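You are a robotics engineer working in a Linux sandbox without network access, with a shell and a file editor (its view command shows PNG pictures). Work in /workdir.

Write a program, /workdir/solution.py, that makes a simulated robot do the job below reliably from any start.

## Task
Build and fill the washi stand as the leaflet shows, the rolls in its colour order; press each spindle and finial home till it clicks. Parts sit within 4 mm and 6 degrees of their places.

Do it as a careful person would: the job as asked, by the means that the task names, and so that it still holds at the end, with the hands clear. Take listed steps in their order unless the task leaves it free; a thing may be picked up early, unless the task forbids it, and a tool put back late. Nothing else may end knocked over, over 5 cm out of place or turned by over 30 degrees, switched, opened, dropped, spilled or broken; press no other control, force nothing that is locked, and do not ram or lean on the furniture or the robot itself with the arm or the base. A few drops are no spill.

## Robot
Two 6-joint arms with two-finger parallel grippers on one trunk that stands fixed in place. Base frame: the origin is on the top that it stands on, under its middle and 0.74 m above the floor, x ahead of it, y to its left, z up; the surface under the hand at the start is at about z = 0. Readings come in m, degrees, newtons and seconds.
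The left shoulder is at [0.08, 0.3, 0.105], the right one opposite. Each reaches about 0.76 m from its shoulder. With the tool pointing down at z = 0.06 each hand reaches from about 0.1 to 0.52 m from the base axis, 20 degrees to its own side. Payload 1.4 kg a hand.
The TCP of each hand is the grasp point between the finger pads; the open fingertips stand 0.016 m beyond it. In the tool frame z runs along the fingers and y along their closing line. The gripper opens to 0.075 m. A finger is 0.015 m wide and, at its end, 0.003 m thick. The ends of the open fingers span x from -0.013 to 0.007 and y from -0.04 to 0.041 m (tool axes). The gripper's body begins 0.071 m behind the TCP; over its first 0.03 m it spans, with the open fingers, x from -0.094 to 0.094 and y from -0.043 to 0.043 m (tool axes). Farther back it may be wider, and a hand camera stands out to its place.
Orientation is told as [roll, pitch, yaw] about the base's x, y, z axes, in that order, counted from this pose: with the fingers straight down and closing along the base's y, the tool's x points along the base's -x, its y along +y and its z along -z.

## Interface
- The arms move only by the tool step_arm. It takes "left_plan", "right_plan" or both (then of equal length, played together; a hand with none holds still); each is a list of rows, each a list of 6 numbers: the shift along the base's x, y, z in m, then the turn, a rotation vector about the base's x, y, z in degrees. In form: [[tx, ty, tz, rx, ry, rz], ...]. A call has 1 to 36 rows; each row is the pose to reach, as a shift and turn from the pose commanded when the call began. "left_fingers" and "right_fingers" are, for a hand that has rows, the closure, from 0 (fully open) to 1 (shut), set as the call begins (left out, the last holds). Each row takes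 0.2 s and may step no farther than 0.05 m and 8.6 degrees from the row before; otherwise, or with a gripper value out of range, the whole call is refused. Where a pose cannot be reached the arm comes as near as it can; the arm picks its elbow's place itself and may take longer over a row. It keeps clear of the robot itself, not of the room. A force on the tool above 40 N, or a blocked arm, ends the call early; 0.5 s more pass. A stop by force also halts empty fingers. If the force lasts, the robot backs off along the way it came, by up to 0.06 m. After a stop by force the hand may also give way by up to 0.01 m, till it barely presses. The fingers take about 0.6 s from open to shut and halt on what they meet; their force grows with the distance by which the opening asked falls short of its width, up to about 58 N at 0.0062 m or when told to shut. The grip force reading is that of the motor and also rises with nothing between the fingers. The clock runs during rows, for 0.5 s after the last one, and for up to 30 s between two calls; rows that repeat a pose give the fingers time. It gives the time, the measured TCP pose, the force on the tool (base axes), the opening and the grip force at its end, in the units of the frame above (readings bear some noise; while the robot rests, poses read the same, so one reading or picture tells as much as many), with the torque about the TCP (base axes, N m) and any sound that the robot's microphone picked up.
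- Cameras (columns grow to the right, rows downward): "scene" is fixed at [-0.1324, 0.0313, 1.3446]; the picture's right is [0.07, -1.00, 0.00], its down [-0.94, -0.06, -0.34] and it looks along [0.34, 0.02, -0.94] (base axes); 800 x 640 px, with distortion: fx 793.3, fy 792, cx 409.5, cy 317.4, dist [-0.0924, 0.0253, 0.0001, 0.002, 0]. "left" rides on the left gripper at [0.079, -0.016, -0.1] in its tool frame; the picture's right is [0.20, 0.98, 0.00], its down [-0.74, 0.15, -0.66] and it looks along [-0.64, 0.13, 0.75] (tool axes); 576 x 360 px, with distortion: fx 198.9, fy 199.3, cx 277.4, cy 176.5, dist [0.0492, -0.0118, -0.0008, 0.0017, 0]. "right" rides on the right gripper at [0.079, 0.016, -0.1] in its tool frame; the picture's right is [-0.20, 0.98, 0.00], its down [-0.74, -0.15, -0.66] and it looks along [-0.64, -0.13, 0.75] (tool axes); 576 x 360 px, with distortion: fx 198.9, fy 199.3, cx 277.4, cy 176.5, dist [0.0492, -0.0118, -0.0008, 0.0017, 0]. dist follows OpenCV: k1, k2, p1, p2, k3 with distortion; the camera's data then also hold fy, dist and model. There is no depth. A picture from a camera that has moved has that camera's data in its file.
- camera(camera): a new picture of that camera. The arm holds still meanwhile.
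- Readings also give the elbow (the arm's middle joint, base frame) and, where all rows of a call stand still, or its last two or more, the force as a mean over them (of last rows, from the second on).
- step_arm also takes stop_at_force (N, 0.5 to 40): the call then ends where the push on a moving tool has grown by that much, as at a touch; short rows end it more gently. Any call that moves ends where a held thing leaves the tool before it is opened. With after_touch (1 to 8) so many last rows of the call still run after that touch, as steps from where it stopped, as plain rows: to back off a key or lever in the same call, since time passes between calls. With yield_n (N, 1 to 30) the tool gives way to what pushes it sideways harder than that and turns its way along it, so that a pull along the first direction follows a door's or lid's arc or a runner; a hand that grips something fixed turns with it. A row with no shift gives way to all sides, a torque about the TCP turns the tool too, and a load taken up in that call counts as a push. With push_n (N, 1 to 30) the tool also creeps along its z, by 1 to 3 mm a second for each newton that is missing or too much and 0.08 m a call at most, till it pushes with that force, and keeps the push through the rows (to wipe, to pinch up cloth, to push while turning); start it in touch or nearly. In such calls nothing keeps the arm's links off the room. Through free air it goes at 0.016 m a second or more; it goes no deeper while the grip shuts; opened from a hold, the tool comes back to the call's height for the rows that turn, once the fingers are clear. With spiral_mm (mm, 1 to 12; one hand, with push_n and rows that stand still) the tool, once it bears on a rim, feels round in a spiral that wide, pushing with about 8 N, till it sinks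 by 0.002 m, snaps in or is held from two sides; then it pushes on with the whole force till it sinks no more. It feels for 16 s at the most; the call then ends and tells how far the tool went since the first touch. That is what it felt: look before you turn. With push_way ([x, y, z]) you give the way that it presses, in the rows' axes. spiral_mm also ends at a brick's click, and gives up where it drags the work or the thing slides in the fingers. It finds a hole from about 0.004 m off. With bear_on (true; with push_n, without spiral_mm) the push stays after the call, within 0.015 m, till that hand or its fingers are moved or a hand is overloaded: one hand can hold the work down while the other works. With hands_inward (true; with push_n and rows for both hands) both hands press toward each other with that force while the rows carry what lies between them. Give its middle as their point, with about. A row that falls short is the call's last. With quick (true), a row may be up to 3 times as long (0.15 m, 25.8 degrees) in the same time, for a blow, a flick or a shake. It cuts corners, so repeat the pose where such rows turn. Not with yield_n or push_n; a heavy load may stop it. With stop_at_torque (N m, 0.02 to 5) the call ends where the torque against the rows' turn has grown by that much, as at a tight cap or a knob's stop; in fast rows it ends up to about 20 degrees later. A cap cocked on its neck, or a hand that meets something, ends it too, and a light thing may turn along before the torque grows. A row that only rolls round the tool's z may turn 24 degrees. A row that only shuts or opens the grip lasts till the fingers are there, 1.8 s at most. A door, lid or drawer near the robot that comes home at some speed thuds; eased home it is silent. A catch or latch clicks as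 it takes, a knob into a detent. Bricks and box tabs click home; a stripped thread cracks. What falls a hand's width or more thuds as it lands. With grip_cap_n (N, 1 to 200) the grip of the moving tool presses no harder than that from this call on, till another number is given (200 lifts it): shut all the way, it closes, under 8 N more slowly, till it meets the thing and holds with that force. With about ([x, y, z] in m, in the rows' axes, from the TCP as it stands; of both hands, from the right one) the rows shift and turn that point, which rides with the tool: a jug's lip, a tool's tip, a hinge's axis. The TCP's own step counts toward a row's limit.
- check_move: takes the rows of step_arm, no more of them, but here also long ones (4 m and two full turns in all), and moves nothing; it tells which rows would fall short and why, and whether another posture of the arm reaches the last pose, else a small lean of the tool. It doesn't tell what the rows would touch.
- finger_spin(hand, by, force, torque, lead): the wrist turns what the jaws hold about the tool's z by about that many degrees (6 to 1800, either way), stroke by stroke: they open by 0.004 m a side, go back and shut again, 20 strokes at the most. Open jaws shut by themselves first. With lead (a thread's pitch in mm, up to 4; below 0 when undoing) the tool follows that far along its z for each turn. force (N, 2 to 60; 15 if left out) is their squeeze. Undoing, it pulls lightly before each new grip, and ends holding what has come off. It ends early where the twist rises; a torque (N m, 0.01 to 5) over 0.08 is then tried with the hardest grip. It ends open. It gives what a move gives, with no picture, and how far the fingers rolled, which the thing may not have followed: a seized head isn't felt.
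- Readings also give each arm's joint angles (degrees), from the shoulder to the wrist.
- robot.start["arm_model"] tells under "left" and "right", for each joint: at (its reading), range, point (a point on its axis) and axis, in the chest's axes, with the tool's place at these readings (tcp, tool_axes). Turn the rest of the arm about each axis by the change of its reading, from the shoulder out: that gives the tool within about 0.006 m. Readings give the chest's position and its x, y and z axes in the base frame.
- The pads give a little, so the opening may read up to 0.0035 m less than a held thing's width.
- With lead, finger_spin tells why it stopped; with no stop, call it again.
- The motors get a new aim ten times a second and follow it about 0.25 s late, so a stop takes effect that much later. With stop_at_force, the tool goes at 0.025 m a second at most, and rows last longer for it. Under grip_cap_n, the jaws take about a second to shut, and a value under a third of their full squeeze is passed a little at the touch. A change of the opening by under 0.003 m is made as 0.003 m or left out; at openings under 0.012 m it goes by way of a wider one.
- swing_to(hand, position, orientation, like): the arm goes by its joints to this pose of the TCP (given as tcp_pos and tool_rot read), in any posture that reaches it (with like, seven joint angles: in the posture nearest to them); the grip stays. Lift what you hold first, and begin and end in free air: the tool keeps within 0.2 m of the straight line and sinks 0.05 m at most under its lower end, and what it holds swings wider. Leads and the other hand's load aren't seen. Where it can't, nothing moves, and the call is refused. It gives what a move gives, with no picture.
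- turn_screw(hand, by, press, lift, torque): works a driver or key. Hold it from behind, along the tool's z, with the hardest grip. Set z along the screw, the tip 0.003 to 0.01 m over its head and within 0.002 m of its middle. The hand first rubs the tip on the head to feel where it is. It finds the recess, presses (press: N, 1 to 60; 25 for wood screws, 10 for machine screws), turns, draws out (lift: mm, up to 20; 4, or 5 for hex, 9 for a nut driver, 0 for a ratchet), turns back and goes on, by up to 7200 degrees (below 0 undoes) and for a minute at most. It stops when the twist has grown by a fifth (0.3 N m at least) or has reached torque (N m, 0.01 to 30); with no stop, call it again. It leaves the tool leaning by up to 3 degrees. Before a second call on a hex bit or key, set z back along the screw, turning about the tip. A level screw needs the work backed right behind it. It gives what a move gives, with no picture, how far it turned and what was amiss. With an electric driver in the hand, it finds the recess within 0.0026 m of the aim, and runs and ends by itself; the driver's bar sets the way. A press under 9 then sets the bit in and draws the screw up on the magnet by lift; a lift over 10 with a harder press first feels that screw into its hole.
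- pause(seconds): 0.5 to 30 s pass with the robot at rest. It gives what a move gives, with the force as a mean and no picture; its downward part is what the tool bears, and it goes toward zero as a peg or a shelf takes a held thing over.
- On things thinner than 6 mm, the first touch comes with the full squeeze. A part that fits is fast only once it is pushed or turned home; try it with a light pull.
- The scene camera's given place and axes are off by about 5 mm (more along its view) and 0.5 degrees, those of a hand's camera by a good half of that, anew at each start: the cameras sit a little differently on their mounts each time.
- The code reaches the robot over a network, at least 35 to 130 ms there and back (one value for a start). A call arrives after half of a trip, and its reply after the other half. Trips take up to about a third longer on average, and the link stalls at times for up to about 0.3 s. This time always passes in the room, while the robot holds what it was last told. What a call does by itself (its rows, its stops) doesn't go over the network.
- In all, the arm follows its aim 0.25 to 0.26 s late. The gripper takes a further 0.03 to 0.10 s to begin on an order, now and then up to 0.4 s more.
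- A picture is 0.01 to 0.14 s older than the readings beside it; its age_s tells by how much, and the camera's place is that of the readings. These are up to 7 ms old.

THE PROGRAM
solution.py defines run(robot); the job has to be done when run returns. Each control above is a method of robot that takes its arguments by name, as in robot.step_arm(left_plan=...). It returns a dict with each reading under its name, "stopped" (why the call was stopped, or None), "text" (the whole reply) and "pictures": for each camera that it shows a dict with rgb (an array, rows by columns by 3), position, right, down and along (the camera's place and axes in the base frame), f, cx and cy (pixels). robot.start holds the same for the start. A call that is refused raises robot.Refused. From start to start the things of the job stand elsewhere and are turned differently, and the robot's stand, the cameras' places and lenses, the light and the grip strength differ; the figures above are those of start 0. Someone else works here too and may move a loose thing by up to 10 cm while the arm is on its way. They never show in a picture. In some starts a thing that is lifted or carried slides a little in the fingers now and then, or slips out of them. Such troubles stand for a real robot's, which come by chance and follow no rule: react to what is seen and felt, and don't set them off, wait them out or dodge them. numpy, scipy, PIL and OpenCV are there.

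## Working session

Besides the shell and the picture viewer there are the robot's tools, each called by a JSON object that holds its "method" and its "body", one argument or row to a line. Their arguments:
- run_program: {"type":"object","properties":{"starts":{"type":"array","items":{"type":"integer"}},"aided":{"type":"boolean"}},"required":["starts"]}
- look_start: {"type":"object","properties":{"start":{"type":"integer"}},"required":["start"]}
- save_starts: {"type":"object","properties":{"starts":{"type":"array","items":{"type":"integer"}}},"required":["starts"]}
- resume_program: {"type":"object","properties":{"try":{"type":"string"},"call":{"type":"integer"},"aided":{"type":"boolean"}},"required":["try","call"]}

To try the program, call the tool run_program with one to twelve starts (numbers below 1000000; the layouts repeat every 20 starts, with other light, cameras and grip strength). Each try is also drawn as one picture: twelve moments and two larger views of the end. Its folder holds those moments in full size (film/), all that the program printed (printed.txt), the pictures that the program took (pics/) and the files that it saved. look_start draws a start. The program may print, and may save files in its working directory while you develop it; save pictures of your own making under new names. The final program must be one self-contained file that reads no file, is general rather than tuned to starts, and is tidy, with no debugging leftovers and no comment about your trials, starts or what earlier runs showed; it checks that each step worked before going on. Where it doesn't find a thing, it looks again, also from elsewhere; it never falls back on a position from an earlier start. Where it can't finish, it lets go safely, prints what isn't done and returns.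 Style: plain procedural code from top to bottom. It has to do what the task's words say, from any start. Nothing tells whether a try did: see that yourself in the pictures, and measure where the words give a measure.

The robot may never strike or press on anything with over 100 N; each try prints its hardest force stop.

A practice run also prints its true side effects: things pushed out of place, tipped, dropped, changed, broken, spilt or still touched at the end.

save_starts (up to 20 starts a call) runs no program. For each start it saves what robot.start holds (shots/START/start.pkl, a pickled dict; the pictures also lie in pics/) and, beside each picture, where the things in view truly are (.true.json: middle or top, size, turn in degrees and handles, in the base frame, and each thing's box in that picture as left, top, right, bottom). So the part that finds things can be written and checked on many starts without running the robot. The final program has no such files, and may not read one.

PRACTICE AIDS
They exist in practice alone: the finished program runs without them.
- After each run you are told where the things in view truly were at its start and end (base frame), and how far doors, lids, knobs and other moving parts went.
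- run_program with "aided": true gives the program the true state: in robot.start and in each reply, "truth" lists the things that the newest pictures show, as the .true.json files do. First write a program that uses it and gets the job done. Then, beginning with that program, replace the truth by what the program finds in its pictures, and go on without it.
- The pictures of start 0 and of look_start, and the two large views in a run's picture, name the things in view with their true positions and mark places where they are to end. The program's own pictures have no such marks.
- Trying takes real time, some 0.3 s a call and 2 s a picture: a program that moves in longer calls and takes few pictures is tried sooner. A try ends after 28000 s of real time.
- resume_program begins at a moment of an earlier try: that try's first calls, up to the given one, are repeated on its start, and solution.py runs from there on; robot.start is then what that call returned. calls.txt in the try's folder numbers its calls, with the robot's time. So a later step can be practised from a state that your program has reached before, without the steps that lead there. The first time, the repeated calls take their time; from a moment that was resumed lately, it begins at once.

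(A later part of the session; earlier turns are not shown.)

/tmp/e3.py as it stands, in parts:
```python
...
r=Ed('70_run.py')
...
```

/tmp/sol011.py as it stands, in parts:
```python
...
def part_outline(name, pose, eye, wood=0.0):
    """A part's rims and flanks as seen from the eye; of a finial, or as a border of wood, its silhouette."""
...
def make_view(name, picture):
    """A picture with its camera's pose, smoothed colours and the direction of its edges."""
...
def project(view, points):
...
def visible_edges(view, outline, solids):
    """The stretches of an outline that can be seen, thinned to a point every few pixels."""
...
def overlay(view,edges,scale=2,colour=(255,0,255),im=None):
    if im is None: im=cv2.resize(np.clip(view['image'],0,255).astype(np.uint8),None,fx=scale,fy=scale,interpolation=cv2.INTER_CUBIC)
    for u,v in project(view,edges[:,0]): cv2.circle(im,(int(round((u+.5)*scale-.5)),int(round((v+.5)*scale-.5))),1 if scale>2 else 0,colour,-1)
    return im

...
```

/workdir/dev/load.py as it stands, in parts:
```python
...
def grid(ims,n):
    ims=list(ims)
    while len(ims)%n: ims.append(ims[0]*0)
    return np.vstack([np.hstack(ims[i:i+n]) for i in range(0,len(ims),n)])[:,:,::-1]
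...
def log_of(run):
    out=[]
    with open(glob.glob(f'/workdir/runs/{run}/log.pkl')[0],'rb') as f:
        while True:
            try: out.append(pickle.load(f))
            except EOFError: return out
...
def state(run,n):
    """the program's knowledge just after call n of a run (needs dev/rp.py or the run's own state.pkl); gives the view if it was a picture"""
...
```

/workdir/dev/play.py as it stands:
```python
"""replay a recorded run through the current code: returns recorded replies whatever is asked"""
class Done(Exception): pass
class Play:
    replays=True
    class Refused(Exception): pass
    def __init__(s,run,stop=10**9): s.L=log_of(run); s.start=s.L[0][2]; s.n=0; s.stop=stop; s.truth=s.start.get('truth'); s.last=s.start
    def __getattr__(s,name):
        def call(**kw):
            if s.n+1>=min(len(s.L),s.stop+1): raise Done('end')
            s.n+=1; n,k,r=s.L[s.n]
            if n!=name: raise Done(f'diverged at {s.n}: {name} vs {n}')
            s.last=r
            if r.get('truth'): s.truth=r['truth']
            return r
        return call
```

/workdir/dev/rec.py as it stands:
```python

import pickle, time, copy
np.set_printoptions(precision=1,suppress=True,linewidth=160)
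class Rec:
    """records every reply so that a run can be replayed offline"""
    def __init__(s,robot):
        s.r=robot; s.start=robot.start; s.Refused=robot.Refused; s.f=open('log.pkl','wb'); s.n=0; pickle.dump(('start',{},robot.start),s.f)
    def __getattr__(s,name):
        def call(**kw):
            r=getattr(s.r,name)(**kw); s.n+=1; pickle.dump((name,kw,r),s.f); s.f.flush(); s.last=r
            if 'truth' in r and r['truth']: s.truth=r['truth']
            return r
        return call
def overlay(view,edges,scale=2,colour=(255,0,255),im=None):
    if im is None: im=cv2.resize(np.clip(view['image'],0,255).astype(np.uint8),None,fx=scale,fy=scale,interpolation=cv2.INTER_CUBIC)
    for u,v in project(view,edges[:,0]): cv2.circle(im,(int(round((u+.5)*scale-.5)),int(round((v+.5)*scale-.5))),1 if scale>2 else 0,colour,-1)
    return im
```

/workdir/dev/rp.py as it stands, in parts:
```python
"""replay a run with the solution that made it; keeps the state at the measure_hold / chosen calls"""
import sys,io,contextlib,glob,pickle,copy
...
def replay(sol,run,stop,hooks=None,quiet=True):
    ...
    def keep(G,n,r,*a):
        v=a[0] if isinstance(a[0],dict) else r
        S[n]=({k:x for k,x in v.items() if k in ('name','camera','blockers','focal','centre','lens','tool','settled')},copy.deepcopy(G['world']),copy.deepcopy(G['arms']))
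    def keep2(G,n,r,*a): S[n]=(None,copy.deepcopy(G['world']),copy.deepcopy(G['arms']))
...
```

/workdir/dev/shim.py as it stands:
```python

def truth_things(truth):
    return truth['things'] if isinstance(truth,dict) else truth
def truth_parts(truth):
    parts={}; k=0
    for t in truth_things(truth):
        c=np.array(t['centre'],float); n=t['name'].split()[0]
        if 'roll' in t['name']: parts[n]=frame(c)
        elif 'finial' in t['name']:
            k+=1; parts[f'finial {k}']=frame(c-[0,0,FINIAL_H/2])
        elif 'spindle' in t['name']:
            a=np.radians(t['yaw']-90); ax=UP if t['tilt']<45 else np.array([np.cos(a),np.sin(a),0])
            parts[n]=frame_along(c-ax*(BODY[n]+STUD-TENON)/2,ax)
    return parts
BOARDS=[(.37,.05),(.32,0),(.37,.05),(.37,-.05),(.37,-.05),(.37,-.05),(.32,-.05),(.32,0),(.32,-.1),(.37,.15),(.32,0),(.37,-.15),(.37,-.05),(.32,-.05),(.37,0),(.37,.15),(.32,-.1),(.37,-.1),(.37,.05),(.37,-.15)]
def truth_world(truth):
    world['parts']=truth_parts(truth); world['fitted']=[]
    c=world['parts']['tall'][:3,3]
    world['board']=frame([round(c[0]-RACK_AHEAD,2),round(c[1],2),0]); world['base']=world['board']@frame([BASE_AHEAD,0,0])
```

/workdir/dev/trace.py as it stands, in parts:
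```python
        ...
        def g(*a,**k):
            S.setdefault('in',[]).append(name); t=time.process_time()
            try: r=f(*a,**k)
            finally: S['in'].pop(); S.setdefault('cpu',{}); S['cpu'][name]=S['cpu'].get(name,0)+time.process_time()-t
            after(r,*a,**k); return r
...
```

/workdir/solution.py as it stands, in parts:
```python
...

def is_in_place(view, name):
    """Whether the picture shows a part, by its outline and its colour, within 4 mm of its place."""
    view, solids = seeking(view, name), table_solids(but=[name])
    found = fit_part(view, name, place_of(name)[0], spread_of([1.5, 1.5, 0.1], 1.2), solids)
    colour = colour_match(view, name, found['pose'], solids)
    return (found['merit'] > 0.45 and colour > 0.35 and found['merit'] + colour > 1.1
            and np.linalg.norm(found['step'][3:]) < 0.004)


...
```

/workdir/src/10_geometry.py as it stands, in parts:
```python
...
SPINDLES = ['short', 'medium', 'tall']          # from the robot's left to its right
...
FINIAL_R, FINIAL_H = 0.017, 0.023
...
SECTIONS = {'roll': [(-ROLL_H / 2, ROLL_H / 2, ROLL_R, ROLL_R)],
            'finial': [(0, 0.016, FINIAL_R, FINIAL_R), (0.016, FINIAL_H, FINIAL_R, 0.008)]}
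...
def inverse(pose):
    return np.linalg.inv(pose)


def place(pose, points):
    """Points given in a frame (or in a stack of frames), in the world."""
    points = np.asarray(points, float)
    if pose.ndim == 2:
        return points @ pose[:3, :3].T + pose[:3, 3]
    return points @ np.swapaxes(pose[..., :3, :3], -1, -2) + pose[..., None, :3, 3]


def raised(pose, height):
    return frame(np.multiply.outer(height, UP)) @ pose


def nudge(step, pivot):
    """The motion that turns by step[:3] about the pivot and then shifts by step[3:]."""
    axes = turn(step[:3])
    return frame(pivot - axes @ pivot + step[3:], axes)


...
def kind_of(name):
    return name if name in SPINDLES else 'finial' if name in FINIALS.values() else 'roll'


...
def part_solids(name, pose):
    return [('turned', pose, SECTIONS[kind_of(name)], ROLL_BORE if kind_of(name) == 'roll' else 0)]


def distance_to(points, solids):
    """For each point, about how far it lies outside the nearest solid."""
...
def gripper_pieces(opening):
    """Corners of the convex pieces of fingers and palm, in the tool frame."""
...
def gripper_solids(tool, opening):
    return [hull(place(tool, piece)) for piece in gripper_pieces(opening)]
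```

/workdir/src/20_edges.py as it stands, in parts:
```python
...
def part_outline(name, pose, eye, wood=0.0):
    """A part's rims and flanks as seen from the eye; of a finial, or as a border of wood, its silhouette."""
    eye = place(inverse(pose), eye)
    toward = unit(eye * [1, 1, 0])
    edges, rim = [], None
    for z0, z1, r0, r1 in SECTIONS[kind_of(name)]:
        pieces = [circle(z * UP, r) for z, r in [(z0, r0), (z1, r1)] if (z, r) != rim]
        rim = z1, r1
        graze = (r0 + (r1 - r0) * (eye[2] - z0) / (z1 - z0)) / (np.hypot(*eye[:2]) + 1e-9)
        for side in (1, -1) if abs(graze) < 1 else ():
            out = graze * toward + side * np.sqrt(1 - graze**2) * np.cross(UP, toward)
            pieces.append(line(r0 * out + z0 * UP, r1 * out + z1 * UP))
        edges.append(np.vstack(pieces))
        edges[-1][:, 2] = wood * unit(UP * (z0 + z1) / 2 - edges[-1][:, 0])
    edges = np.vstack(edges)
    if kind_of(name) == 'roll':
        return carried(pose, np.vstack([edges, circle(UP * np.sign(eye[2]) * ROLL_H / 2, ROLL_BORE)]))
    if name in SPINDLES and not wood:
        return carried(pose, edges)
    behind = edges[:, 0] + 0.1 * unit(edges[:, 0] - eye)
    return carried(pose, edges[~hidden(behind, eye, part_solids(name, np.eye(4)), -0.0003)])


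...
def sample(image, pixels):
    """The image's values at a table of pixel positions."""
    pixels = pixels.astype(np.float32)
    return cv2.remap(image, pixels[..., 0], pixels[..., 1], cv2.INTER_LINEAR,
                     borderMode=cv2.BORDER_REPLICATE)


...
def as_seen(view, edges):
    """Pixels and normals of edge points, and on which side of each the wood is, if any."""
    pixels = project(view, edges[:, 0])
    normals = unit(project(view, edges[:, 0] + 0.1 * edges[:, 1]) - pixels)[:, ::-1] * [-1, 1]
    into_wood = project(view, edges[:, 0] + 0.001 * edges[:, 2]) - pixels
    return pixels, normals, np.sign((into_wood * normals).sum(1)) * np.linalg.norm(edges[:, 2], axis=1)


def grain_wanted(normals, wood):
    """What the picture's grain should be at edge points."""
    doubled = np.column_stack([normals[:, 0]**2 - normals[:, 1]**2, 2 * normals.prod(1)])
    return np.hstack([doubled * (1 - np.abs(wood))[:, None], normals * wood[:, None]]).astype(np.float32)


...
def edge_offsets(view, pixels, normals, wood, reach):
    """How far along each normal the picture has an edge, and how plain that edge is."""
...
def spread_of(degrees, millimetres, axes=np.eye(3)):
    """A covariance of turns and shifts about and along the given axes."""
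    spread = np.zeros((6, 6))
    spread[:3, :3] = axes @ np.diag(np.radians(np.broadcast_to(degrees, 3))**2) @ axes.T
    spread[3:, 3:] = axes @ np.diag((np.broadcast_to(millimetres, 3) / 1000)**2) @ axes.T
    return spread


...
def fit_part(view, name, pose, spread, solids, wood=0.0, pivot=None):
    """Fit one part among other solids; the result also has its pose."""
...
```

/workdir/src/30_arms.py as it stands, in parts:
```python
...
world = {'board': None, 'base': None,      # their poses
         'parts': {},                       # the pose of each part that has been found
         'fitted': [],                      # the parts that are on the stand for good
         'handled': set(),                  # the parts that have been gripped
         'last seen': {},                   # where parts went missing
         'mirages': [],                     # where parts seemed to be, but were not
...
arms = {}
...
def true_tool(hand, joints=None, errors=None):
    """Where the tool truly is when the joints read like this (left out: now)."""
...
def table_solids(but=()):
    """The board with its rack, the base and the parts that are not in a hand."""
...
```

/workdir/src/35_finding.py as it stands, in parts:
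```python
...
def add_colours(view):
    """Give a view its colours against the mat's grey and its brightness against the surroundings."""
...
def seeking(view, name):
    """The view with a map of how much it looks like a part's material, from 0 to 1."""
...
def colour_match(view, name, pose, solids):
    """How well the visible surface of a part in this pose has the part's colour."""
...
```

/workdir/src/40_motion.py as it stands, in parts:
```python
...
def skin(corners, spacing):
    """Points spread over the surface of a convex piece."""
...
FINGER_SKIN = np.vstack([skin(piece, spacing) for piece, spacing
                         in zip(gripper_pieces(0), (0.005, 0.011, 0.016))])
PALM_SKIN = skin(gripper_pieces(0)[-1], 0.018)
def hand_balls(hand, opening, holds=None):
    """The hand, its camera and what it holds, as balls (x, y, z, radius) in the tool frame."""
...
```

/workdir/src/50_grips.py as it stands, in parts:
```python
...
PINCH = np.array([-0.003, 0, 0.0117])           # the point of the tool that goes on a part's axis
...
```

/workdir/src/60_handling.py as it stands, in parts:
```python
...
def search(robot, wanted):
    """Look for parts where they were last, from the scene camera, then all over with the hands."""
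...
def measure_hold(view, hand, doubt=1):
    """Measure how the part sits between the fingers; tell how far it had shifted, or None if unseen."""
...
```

View /tmp/a.png

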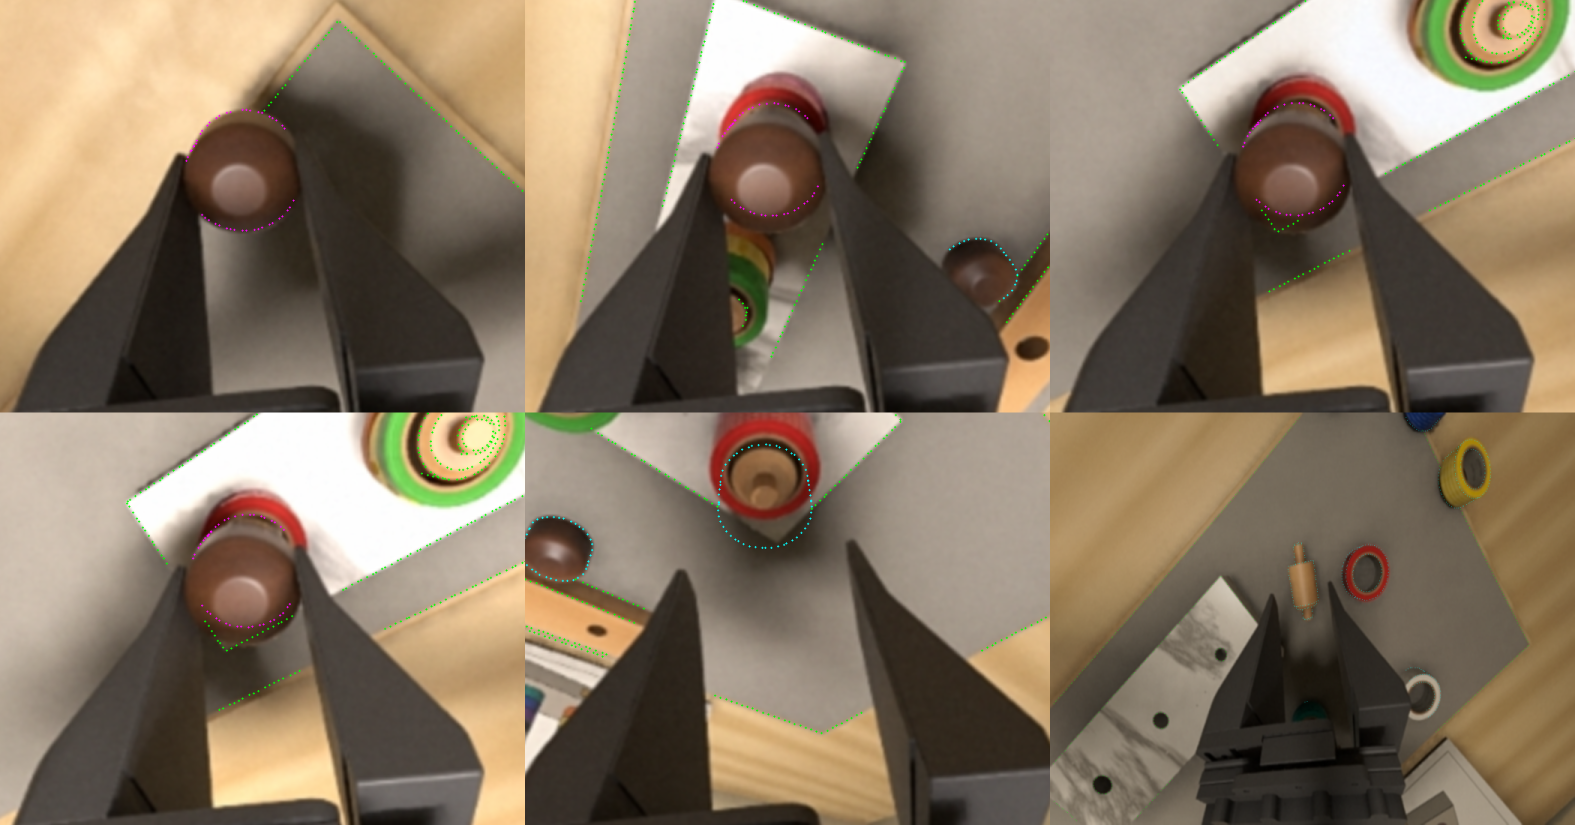

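```bash
cd /workdir && export OMP_NUM_THREADS=1 OPENBLAS_NUM_THREADS=1; python3 - <<'EOF'
exec(open('/workdir/dev/load.py').read())
state('016_start19',58); T=true_tool('right'); op=arms['right']['opening']
print(len(FINGER_SKIN),len(PALM_SKIN))
dense=np.vstack([skin(p,0.003) for p in gripper_pieces(op)[:6]])
for dz in (0,-0.0057):
    P=place(raised(T,dz),dense); B=hand_balls('right',op); Q=place(raised(T,dz),B[:,:3])
    for nm,s in [('mat',table_solids()[:1]),('base',table_solids()[1:2]),('rack',table_solids()[2:3])]+[(n,part_solids(n,p)) for n,p in world['parts'].items()]:
        d=distance_to(P,s); e=distance_to(Q,s)-B[:,3]
        if min(d.min(),e.min())<0.02: print(dz,nm,round(d.min()*1000,1),(dense[d.argmin()]*1000).round(),round(e.min()*1000,1))
print(T[:3,:3])
EOF
```

```text
93 73
0 mat 9.6 [ -5. -23.  16.] 9.6
0 base 3.8 [-38. -27. -22.] 7.6
0 teal 17.0 [-94. -41. -66.] 14.4
0 red 17.7 [-5. 23. 16.] 17.7
0 short 5.6 [ -5. -21.  16.] 5.6
-0.0057 mat 3.9 [ -5. -23.  16.] 3.9
-0.0057 base 1.4 [-32. -29. -24.] 7.5
-0.0057 teal 11.4 [-94. -35. -66.] 11.7
-0.0057 red 17.4 [-5. 23. 16.] 17.4
-0.0057 short 6.6 [  4. -21.  15.] 6.6
[[-0.79  0.5  -0.36]
 [ 0.36  0.85  0.4 ]
 [ 0.5   0.18 -0.85]]
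```

```bash
cd /workdir && ls runs | tr '\n' ' '; echo; python3 - <<'EOF'
import glob,re
for f in sorted(glob.glob('/workdir/runs/01[1-6]_*/trace.txt')):
    cur=None; out=[]
    for l in open(f):
        m=re.search(r'gripped (\S+( \d )?)',l)
        if m: cur=m.group(1); first=True
        m=re.search(r'\[(\d+)\]\s+hold (\d+) m(\S+)/(\S+) s(\S+) shift (\S+)',l)
        if m:
            if m.group(6)=='None' or float(m.group(6))>(5 if first else 2.5): out.append(f"{cur}@{m.group(1)}{'*' if first else ''} {m.group(3)}/{m.group(4)} s{m.group(5)} {m.group(6)}")
            first=False
    print(f.split('/')[-2],' | '.join(out))
EOF
```

```text
002_start17 003_start0 004_start4 005_start0 006_start20 006_start21 006_start27 006_start29 007_start0 007_start4 008_start0 008_start17 009_start0 009_start17 010_start0 010_start17 011_start1 011_start13 011_start16 011_start19 011_start6 011_start7 012_start0 013_start16 013_start19 013_start2 013_start3 013_start4 013_start5 013_start8 013_start9 014_start10 014_start11 014_start12 014_start14 014_start15 014_start16 014_start18 014_start19 015_start16 016_start12 016_start16 016_start19 016_start39 
011_start1 white@476* 0.98/0.98 s0.53 5.1
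011_start13 yellow@328* 0.93/0.93 s0.91 5.5 | black@453* 0.84/0.86 s0.92 7.5 | finial 2 @656 0.69/0.90 s0.41 3.9 | finial 2 @724 0.68/0.78 s0.59 11.0
011_start16 
011_start19 
011_start6 
011_start7 
013_start16 
013_start19 
013_start2 
013_start3 finial 3 @490 0.74/0.88 s0.89 4.8
013_start4 
013_start5 
013_start8 
013_start9 finial 3 @476 0.77/0.92 s0.65 6.5
014_start10 
014_start11 yellow@277* 0.91/0.91 s0.80 5.8 | blue@362* 0.91/0.92 s0.96 5.2
014_start12 tall@134* 0.36/0.72 s0.36 17.6 | purple@332* 0.72/0.72 s0.79 5.8 | finial 1 @400 0.58/0.66 s0.78 13.6
014_start14 
014_start15 
014_start16 green@284 0.46/0.84 s0.30 6.9
014_start18 finial 3 @520* 0.63/0.69 s0.30 None
014_start19 
016_start12 purple@345* 0.81/0.82 s0.84 5.8 | black@370 0.80/0.89 s0.56 3.6 | finial 2 @465 0.76/0.86 s0.81 10.1
016_start16 black@430* 0.85/0.83 s0.78 6.6
016_start19 
016_start39 finial 1 @480 0.71/0.81 s0.51 10.1
```

```bash
cd /workdir && export OMP_NUM_THREADS=1 OPENBLAS_NUM_THREADS=1; mkdir -p /tmp/holds; cat > dev/holds.py <<'EOF'
"""dump the state before every measure_hold of a run"""
import sys,pickle,copy
sys.path.insert(0,'/workdir/dev')
from rp import replay
for run in sys.argv[1:]:
    S={}; out=[]
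    def keep(G,n,r,*a):
        S['last']=(n,{k:x for k,x in r.items() if k in ('name','camera','blockers','focal','centre','lens','tool','settled')},copy.deepcopy(G['world']),copy.deepcopy(G['arms']))
    def mh(G,n,r,view,hand,doubt=1): out.append((*S['last'],doubt,r,G['arms'][hand]['holds'][1].copy()))
    G=replay(f'/workdir/runs/{run}/solution.py',run,10**6,{'look':keep,'measure_hold':mh})
    pickle.dump(out,open(f'/tmp/holds/{run}.pkl','wb')); print(run,len(out),G.get('why'),flush=True)
EOF
(timeout 570 python3 dev/holds.py 011_start13 013_start3 013_start9 014_start12 & timeout 570 python3 dev/holds.py 014_start16 014_start18 016_start12 016_start39; wait)
```

```text
014_start16 28 None
011_start13 65 None
014_start18 43 None
013_start3 39 None
016_start12 44 None
013_start9 47 None
016_start39 52 None
014_start12 35 None
```

```bash
cd /workdir && export OMP_NUM_THREADS=1 OPENBLAS_NUM_THREADS=1; cat > dev/hl.py <<'EOF'
exec(open('/workdir/dev/load.py').read())
_H={}
def holds_of(run):
    if run not in _H: _H.clear(); _H[run]=pickle.load(open(f'/tmp/holds/{run}.pkl','rb')),log_of(run)
    return _H[run][0]
def hold_state(run,rec):
    n,v,w,a,doubt,r,H=copy.deepcopy(rec); world.clear(); world.update(w); arms.clear(); arms.update(a)
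    view=make_view(v['name'],_H[run][1][n][2]['pictures'][v['name']]); view.update(v); return add_colours(view)
def crop(v,H=None,scale=3):
    a=arms[v['name']]; n=a['holds'][0]; P=v['tool']@(a['holds'][1] if H is None else H); eye=v['camera'][:3,3]
    im=overlay(v,visible_edges(dict(v,blockers=gripper_solids(v['tool'],a['opening'])),part_outline(n,P,eye),part_solids(n,P)),scale,(255,0,255))
    u,w=(project(v,place(v['tool'],PINCH))*scale).astype(int); return im[w-110:w+130,u-110:u+110]
EOF
python3 - <<'EOF'
exec(open('/workdir/dev/hl.py').read())
ims=[]
for run,ns in [('011_start13',(656,724)),('013_start3',(490,)),('013_start9',(476,)),('014_start12',(400,)),('014_start16',(284,)),('014_start18',(520,)),('016_start12',(370,465)),('016_start39',(480,))]:
    R=holds_of(run)
    for k,rec in enumerate(R):
        if rec[0] in ns:
            for r in (R[k-1] if rec[4]==1 else R[k+1],rec):
                v=hold_state(run,r); im=crop(v,r[6]).copy(); cv2.putText(im,f'{run[-2:]} {r[0]}',(3,15),0,0.5,(255,255,0),1); ims.append(im)
cv2.imwrite('/tmp/a.png',grid(ims,6))
EOF
```

```text
(no output)
```

View /tmp/a.png

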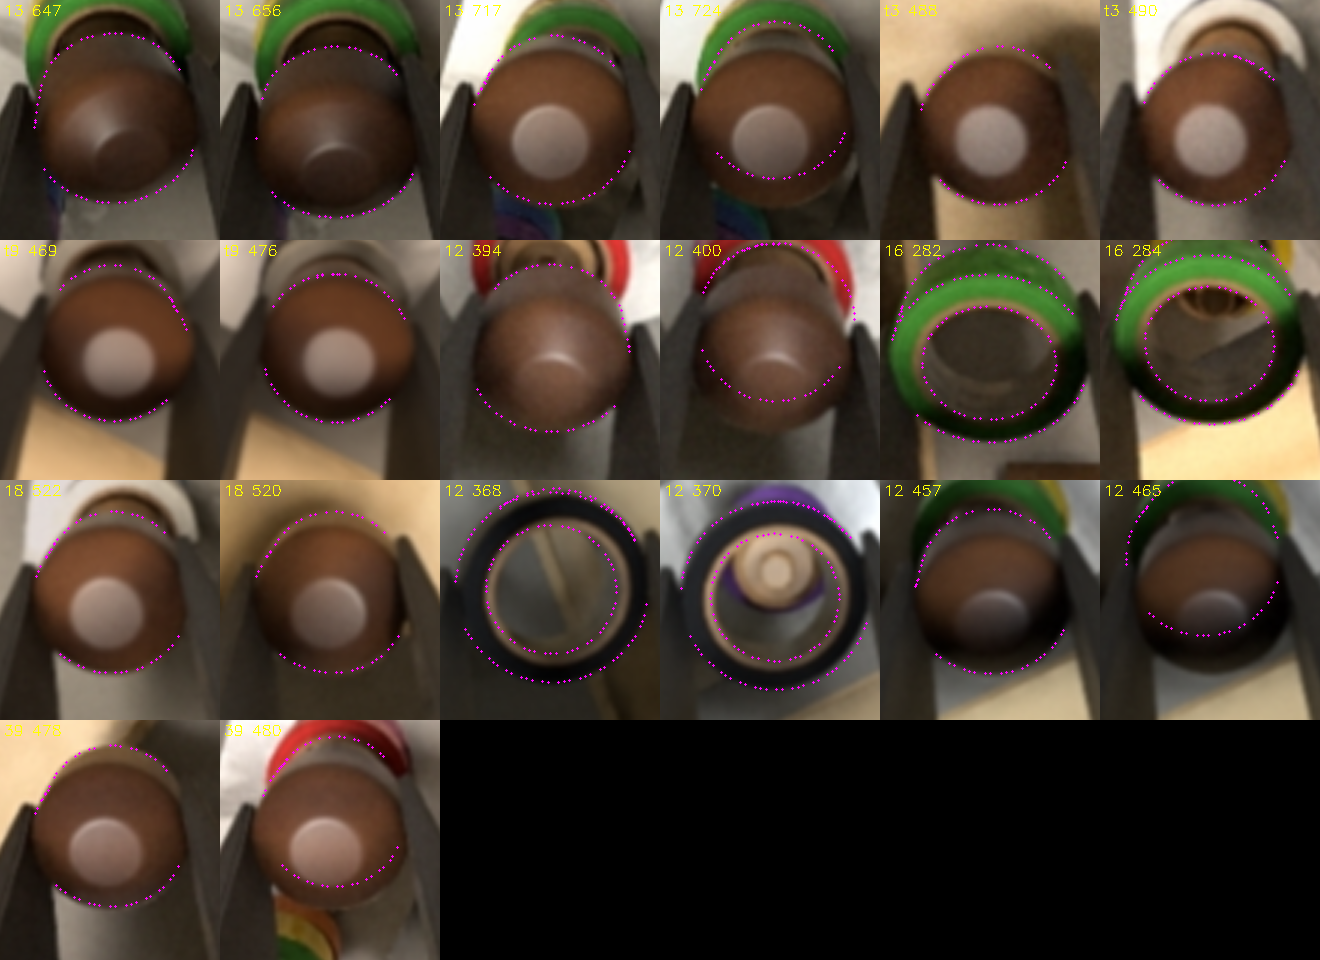

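```bash
cd /workdir && export OMP_NUM_THREADS=1 OPENBLAS_NUM_THREADS=1; cat > /tmp/f1.py <<'EOF'
exec(open('/workdir/dev/hl.py').read())
src=open('/workdir/src/20_edges.py').read().replace("if name in SPINDLES and not wood:","if not wood:")
exec(src)
SECTIONS['finial'][1]=(0.016,FINIAL_H,FINIAL_R,float(sys.argv[1]))
ims=[]; res=[]
for run in ['011_start13','013_start3','013_start9','014_start12','014_start18','016_start12','016_start39']:
    prev=None; line_=[]
    for rec in holds_of(run):
        hand=rec[1]['name']; nm=rec[3][hand]['holds'][0]
        if kind_of(nm)!='finial': continue
        v=hold_state(run,rec)
        if rec[4]==1 and prev is not None: arms[hand]['holds']=nm,prev
        fits=[]; f0=fit
        def fit(*a):
            r=f0(*a); fits.append(r); return r
        r=measure_hold(v,hand,rec[4]); fit=f0
        prev=arms[hand]['holds'][1]
        line_.append(f"{'|' if rec[4]>1 else ''}{rec[0]}:{-1 if r is None else r*1000:.1f}({fits[0]['merit']:.2f}/{fits[1]['merit']:.2f} s{fits[0]['share']:.2f})")
        res.append((fits[0]['merit'],fits[0]['share']))
        if rec[0] in (647,656,717,724,488,490,469,476,394,400,520,522,457,465,478,480):
            im=crop(v).copy(); cv2.putText(im,f'{run[-2:]} {rec[0]}',(3,15),0,0.5,(255,255,0),1); ims.append(im)
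    if len(sys.argv)>2: print(run,' '.join(line_))
print(sys.argv[1],np.mean(res,0))
if len(sys.argv)>2: cv2.imwrite('/tmp/a.png',grid(ims[:18],6))
EOF
python3 /tmp/f1.py 0.008 v & python3 /tmp/f1.py 0.007; wait
```

```text
0.007 [0.66 0.63]
011_start13 |493:1.6(0.43/0.45 s0.61) 495:0.5(0.63/0.56 s0.65) 502:0.3(0.65/0.58 s0.72) |556:-1.0(0.34/0.39 s0.34) 558:11.8(0.32/0.59 s0.35) 563:0.5(0.57/0.54 s0.41) 571:19.6(0.52/0.65 s0.37) 582:0.2(0.60/0.56 s0.59) 591:0.2(0.62/0.61 s0.60) 602:0.2(0.62/0.57 s0.64) 612:0.1(0.62/0.59 s0.60) 620:0.1(0.60/0.63 s0.55) 628:0.1(0.62/0.61 s0.59) 636:0.1(0.60/0.61 s0.59) 647:0.5(0.64/0.63 s0.54) 656:4.4(0.46/0.58 s0.37) 658:0.3(0.54/0.58 s0.52) 665:0.3(0.55/0.58 s0.46) 676:0.8(0.52/0.48 s0.46) 685:0.6(0.51/0.58 s0.46) 695:7.7(0.23/0.46 s0.24) |714:3.7(0.86/0.86 s0.80) 717:0.2(0.88/0.88 s0.69) 724:0.2(0.83/0.88 s0.70) 727:0.7(0.89/0.90 s0.78) |763:2.1(0.57/0.57 s0.62) 765:-1.0(0.38/0.47 s0.47) 769:0.5(0.44/0.49 s0.52) |792:1.8(0.86/0.91 s0.77) 794:0.4(0.95/0.95 s0.77) 799:0.3(0.95/0.93 s0.68)
013_start3 |413:2.4(0.77/0.77 s0.72) 415:0.2(0.80/0.77 s0.83) 422:0.2(0.83/0.82 s0.79) |454:2.4(0.60/0.58 s0.65) 456:0.2(0.65/0.57 s0.66) 463:0.2(0.72/0.51 s0.75) |488:2.6(0.85/0.85 s0.74) 490:0.1(0.84/0.86 s0.77) 493:0.3(0.90/0.92 s0.75) 498:0.2(0.85/0.89 s0.70)
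013_start9 |410:3.4(0.60/0.62 s0.71) 412:0.5(0.76/0.79 s0.69) 416:0.3(0.76/0.76 s0.79) |437:2.0(0.52/0.52 s0.72) 439:0.2(0.51/0.54 s0.52) 441:0.2(0.53/0.59 s0.54) |467:4.2(0.90/0.88 s0.81) 469:0.4(0.88/0.87 s0.73) 476:0.4(0.89/0.87 s0.72) 478:0.3(0.86/0.86 s0.77) 489:0.3(0.91/0.89 s0.90) 498:0.2(0.90/0.90 s0.79) 506:0.1(0.90/0.90 s0.82) 516:0.3(0.89/0.88 s0.85) 525:0.2(0.91/0.90 s0.86)
014_start12 |392:1.4(0.62/0.64 s0.75) 394:0.1(0.50/0.36 s0.65) 400:0.2(0.51/0.54 s0.67) 403:0.3(0.54/0.45 s0.64) 411:13.7(0.54/0.62 s0.61) 422:0.4(0.63/0.63 s0.41)
014_start18 |470:1.0(0.54/0.53 s0.65) 472:0.7(0.51/0.57 s0.66) 474:0.4(0.50/0.51 s0.68) |494:1.7(0.57/0.56 s0.70) 496:0.2(0.66/0.68 s0.76) 500:0.1(0.69/0.48 s0.78) |520:1.3(0.78/0.80 s0.75) 522:0.5(0.90/0.86 s0.78) 528:0.1(0.86/0.86 s0.76)
016_start12 |417:0.7(0.62/0.54 s0.73) 419:0.7(0.44/0.31 s0.55) 425:0.5(0.47/0.50 s0.53) |452:1.7(0.75/0.76 s0.79) 455:0.1(0.72/0.67 s0.69) 457:0.2(0.72/0.56 s0.63) 465:0.2(0.68/0.56 s0.64) 468:0.2(0.65/0.54 s0.71) 476:0.2(0.74/0.72 s0.72) |509:2.0(0.65/0.49 s0.71) 511:0.4(0.46/0.50 s0.62) 515:0.3(0.47/0.34 s0.64) 523:0.3(0.49/0.31 s0.70) 531:0.2(0.47/0.31 s0.68)
016_start39 |478:2.6(0.89/0.88 s0.74) 480:0.3(0.87/0.86 s0.64) 482:0.2(0.81/0.81 s0.80) 486:0.2(0.78/0.81 s0.74) |513:2.6(0.58/0.62 s0.52) 515:0.4(0.53/0.54 s0.44) 519:0.4(0.53/0.35 s0.51) 528:0.5(0.54/0.56 s0.65) |557:1.6(0.45/0.49 s0.61) 559:0.2(0.49/0.48 s0.56) 563:12.7(0.49/0.63 s0.65) |583:2.2(0.53/0.51 s0.55) 585:11.2(0.45/0.54 s0.63) 588:8.1(0.59/0.68 s0.47) 597:0.5(0.72/0.70 s0.52) 606:0.2(0.72/0.67 s0.53)
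0.008 [0.65 0.65]
```

View /tmp/a.png

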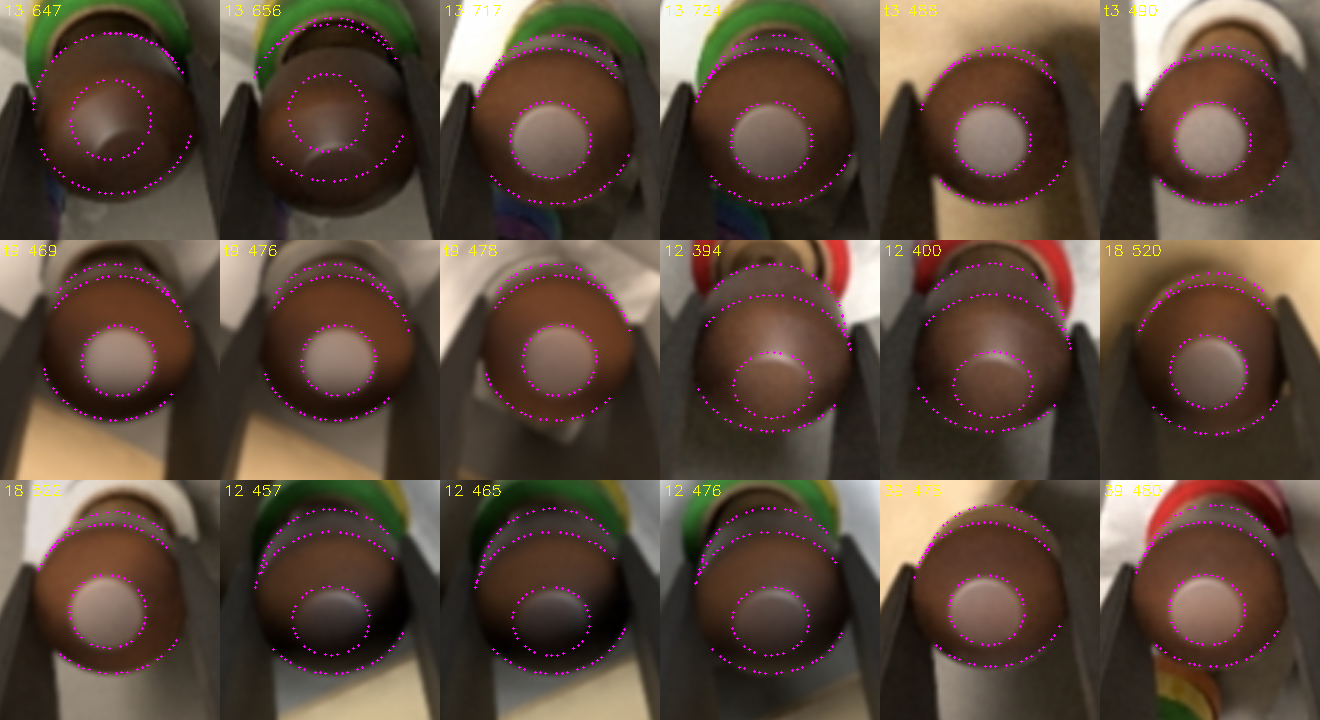

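```bash
cd /workdir && export OMP_NUM_THREADS=1 OPENBLAS_NUM_THREADS=1; cat > /tmp/f2.py <<'EOF'
exec(open('/workdir/dev/hl.py').read())
sil=part_outline
exec(open('/workdir/src/20_edges.py').read().replace("if name in SPINDLES and not wood:","if not wood:")); full=part_outline
ims=[]; truth={}
for run in ['011_start13','013_start3','013_start9','014_start12','014_start18','016_start12','016_start39']:
    prev=None
    for rec in holds_of(run):
        hand=rec[1]['name']; nm=rec[3][hand]['holds'][0]
        if kind_of(nm)!='finial': continue
        v=hold_state(run,rec); H=arms[hand]['holds'][1] if rec[4]>1 else prev
        d=rec[4] if rec[0] not in (656,695) else 5
        vv=seeking(dict(v,blockers=gripper_solids(v['tool'],arms[hand]['opening'])),nm)
        r=fit_part(vv,nm,v['tool']@H,spread_of([0.6,d,0.6],[d/2,0.5,d/2],v['tool'][:3,:3]),table_solids(),0,place(v['tool'],PINCH))
        prev=truth[run,rec[0]]=inverse(v['tool'])@r['pose']
        im=cv2.resize(crop(v,prev),None,fx=0.5,fy=0.5,interpolation=cv2.INTER_AREA); cv2.putText(im,f'{run[-2:]} {rec[0]}',(3,12),0,0.4,(255,255,0),1); ims.append(im)
pickle.dump(truth,open('/tmp/ftruth.pkl','wb')); cv2.imwrite('/tmp/a.png',grid(ims,13)); print(len(ims))
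EOF
python3 /tmp/f2.py
```

```text
101
```

View /tmp/a.png

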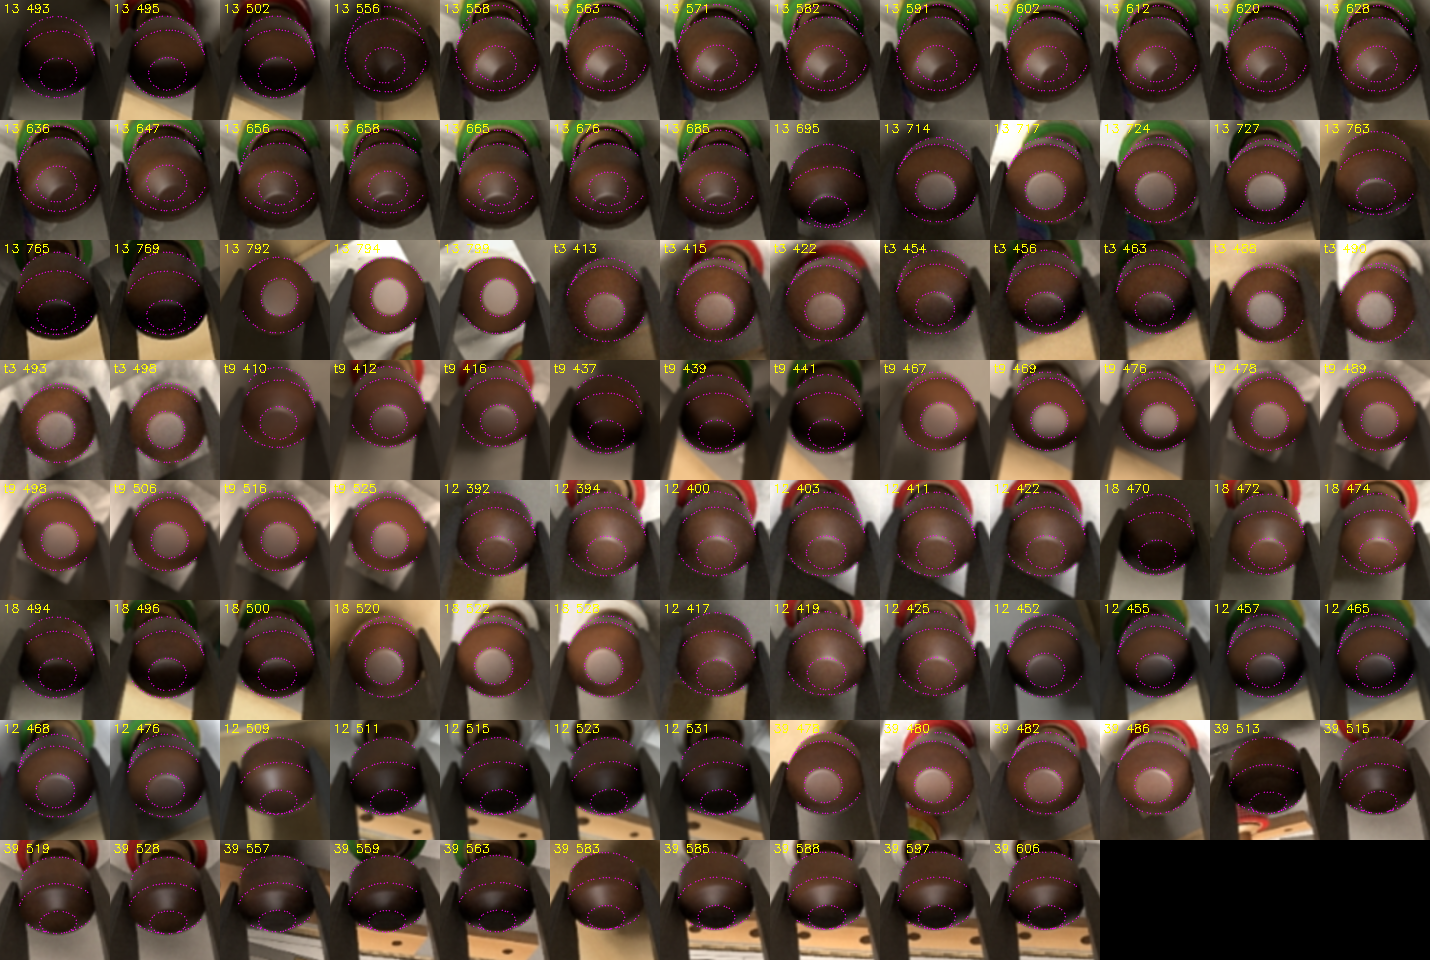

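```bash
cd /workdir && export OMP_NUM_THREADS=1 OPENBLAS_NUM_THREADS=1; cat > /tmp/f3.py <<'EOF'
exec(open('/workdir/dev/hl.py').read())
sil=part_outline
exec(open('/workdir/src/20_edges.py').read().replace("if name in SPINDLES and not wood:","if not wood:")); full=part_outline
truth=pickle.load(open('/tmp/ftruth.pkl','rb')); rng=np.random.default_rng(0); out=[]
def rate(v,nm,P,f,wood=0.0):
    e=visible_edges(v,f(nm,P,v['camera'][:3,3],wood),part_solids(nm,P))
    if len(e)<5: return 0,0
    px,nr,w=as_seen(v,e); off,pl=edge_offsets(v,px,nr,w,1.5)
    return (sample(v['grain'],px[None])[0]*grain_wanted(nr,w)).sum(1).mean(), np.mean((pl>0.3)&(np.abs(off)<0.8))
for run in sys.argv[2:]:
    for rec in holds_of(run):
        if (run,rec[0]) not in truth or (run=='011_start13' and (556<=rec[0]<=685 or 763<=rec[0]<=769)): continue
        v=hold_state(run,rec); hand=v['name']; nm=arms[hand]['holds'][0]; T=truth[run,rec[0]]
        vv=seeking(dict(v,blockers=gripper_solids(v['tool'],arms[hand]['opening'])),nm)
        for trial in range(6):
            a=rng.uniform(0,6.28); d=rng.uniform(0.003,0.007) if trial>2 else 0.0004
            H=nudge(np.r_[0,rng.uniform(-1,1)*(0.15 if trial>2 else 0.015),0,d*np.cos(a),0,d*np.sin(a)],PINCH)@T
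            hyp=[]
            for part_outline,dg,mmm in [(full,1,0.5),(full,12,5),(sil,12,5),(full,6,3)]:
                r=fit_part(vv,nm,v['tool']@H,spread_of([0.6,dg,0.6],[mmm,0.5,mmm],v['tool'][:3,:3]),table_solids(),0,place(v['tool'],PINCH))
                E=inverse(v['tool'])@r['pose']
                hyp.append([np.linalg.norm((E-T)[:3,3])*1000,np.degrees(np.linalg.norm(E[:3,2]-T[:3,2])),*rate(vv,nm,r['pose'],full),*rate(vv,nm,r['pose'],sil),rate(vv,nm,r['pose'],sil,1.0)[0],colour_match(vv,nm,r['pose'],[]),np.linalg.norm(r['step']*[.03,.03,.03,1,1,1])*1000])
            out.append((trial>2,hyp))
pickle.dump(out,open(f'/tmp/fr{sys.argv[1]}.pkl','wb'))
EOF
time (python3 /tmp/f3.py 0 011_start13 013_start3 013_start9 014_start12 & python3 /tmp/f3.py 1 014_start18 016_start12 016_start39; wait); cat > /tmp/f4.py <<'EOF'
import pickle,numpy as np,itertools
O=pickle.load(open('/tmp/fr0.pkl','rb'))+pickle.load(open('/tmp/fr1.pkl','rb'))
S=np.array([o[0] for o in O]); H=np.array([o[1] for o in O]); ok=H[...,0]<2.5
print(len(O),'ok by hyp: still',ok[~S].mean(0).round(2),'slid',ok[S].mean(0).round(2))
def test(w,hy,thr,pen=0):
    sc=H[...,2:8]@np.array(w,float)-pen*H[...,8]; sc[:,0]+=thr; k=np.array(hy)[sc[:,hy].argmax(1)]; g=ok[np.arange(len(H)),k]
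    return (~g[~S]).mean().round(3),(~g[S]).mean().round(3)
for w in [(1,0,0,0,0,0),(0,0,1,0,0,0),(1,1,0,0,0,0),(1,0,1,0,0,0),(1,0,0,0,1,0),(1,1,0,0,1,0),(1,0,0,0,0,1),(1,1,0,0,0,1),(1,1,0,0,1,1),(1,1,0,0,2,0),(1,1,1,1,1,1)]:
    print(w,[(hy,[test(w,hy,t*sum(w)**0.7) for t in (0.04,0.08,0.12)]) for hy in ([0,1],[0,1,3])].__repr__().replace('np.float64','').replace('(','').replace(')',''))
EOF
python3 /tmp/f4.py
```

```text
486 ok by hyp: still [1.   0.47 0.47 0.76] slid [0.06 0.49 0.49 0.7 ]
(1, 0, 0, 0, 0, 0) [[0, 1], [0.123, 0.543, 0.078, 0.564, 0.053, 0.597], [0, 1, 3], [0.185, 0.407, 0.107, 0.436, 0.062, 0.473]]
(0, 0, 1, 0, 0, 0) [[0, 1], [0.082, 0.547, 0.062, 0.568, 0.037, 0.584], [0, 1, 3], [0.078, 0.383, 0.066, 0.42, 0.045, 0.457]]
(1, 1, 0, 0, 0, 0) [[0, 1], [0.041, 0.514, 0.012, 0.527, 0.012, 0.539], [0, 1, 3], [0.041, 0.305, 0.012, 0.305, 0.012, 0.329]]
(1, 0, 1, 0, 0, 0) [[0, 1], [0.107, 0.527, 0.062, 0.56, 0.021, 0.568], [0, 1, 3], [0.111, 0.354, 0.07, 0.391, 0.025, 0.42]]
(1, 0, 0, 0, 1, 0) [[0, 1], [0.053, 0.543, 0.033, 0.564, 0.025, 0.588], [0, 1, 3], [0.049, 0.358, 0.029, 0.403, 0.021, 0.42]]
(1, 1, 0, 0, 1, 0) [[0, 1], [0.029, 0.514, 0.025, 0.514, 0.025, 0.539], [0, 1, 3], [0.029, 0.305, 0.025, 0.317, 0.025, 0.333]]
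(1, 0, 0, 0, 0, 1) [[0, 1], [0.033, 0.547, 0.012, 0.609, 0.0, 0.658], [0, 1, 3], [0.033, 0.395, 0.012, 0.461, 0.0, 0.547]]
(1, 1, 0, 0, 0, 1) [[0, 1], [0.012, 0.514, 0.012, 0.531, 0.0, 0.543], [0, 1, 3], [0.012, 0.305, 0.012, 0.325, 0.0, 0.35]]
(1, 1, 0, 0, 1, 1) [[0, 1], [0.025, 0.514, 0.025, 0.531, 0.025, 0.547], [0, 1, 3], [0.025, 0.305, 0.025, 0.329, 0.025, 0.35]]
(1, 1, 0, 0, 2, 0) [[0, 1], [0.037, 0.519, 0.033, 0.539, 0.025, 0.551], [0, 1, 3], [0.037, 0.317, 0.033, 0.337, 0.025, 0.358]]
(1, 1, 1, 1, 1, 1) [[0, 1], [0.025, 0.51, 0.025, 0.514, 0.012, 0.519], [0, 1, 3], [0.029, 0.3, 0.025, 0.305, 0.012, 0.309]]
real	0m43.306s
user	1m21.437s
sys	0m0.409s
```

```bash
cd /workdir && export OMP_NUM_THREADS=1 OPENBLAS_NUM_THREADS=1; cat > /tmp/f5.py <<'EOF'
# in-place test of finials with different outline modes; uses the looks after the last finial was fitted
exec(open('/workdir/dev/load.py').read())
exec(open('/workdir/src/20_edges.py').read().replace("if name in SPINDLES and not wood:","if not wood:"))
sys.path.insert(0,'/workdir/dev')
from rp import replay
out=[]
for run in sys.argv[2:]:
    S={}; recs=[]
    def keep(G,n,r,*a): S['last']=(n,{k:x for k,x in r.items() if k in ('name','camera','blockers','focal','centre','lens','tool','settled')})
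    def ip(G,n,r,view,name):
        if 'finial' in name: recs.append((*S['last'],copy.deepcopy(G['world']),copy.deepcopy(G['arms']),name,bool(r)))
    replay(f'/workdir/runs/{run}/solution.py',run,10**6,{'look':keep,'is_in_place':ip})
    L=log_of(run)
    out+=[(run,L[r[0]][2]['pictures'][r[1]['name']],*r) for r in recs]
    pickle.dump(out,open(f'/tmp/inplace{sys.argv[1]}.pkl','wb'))
EOF
(timeout 570 python3 /tmp/f5.py 0 011_start13 013_start3 013_start9 014_start12 013_start5 & timeout 570 python3 /tmp/f5.py 1 014_start18 016_start12 016_start39 016_start19 016_start16; wait)
```

```text
(no output)
```

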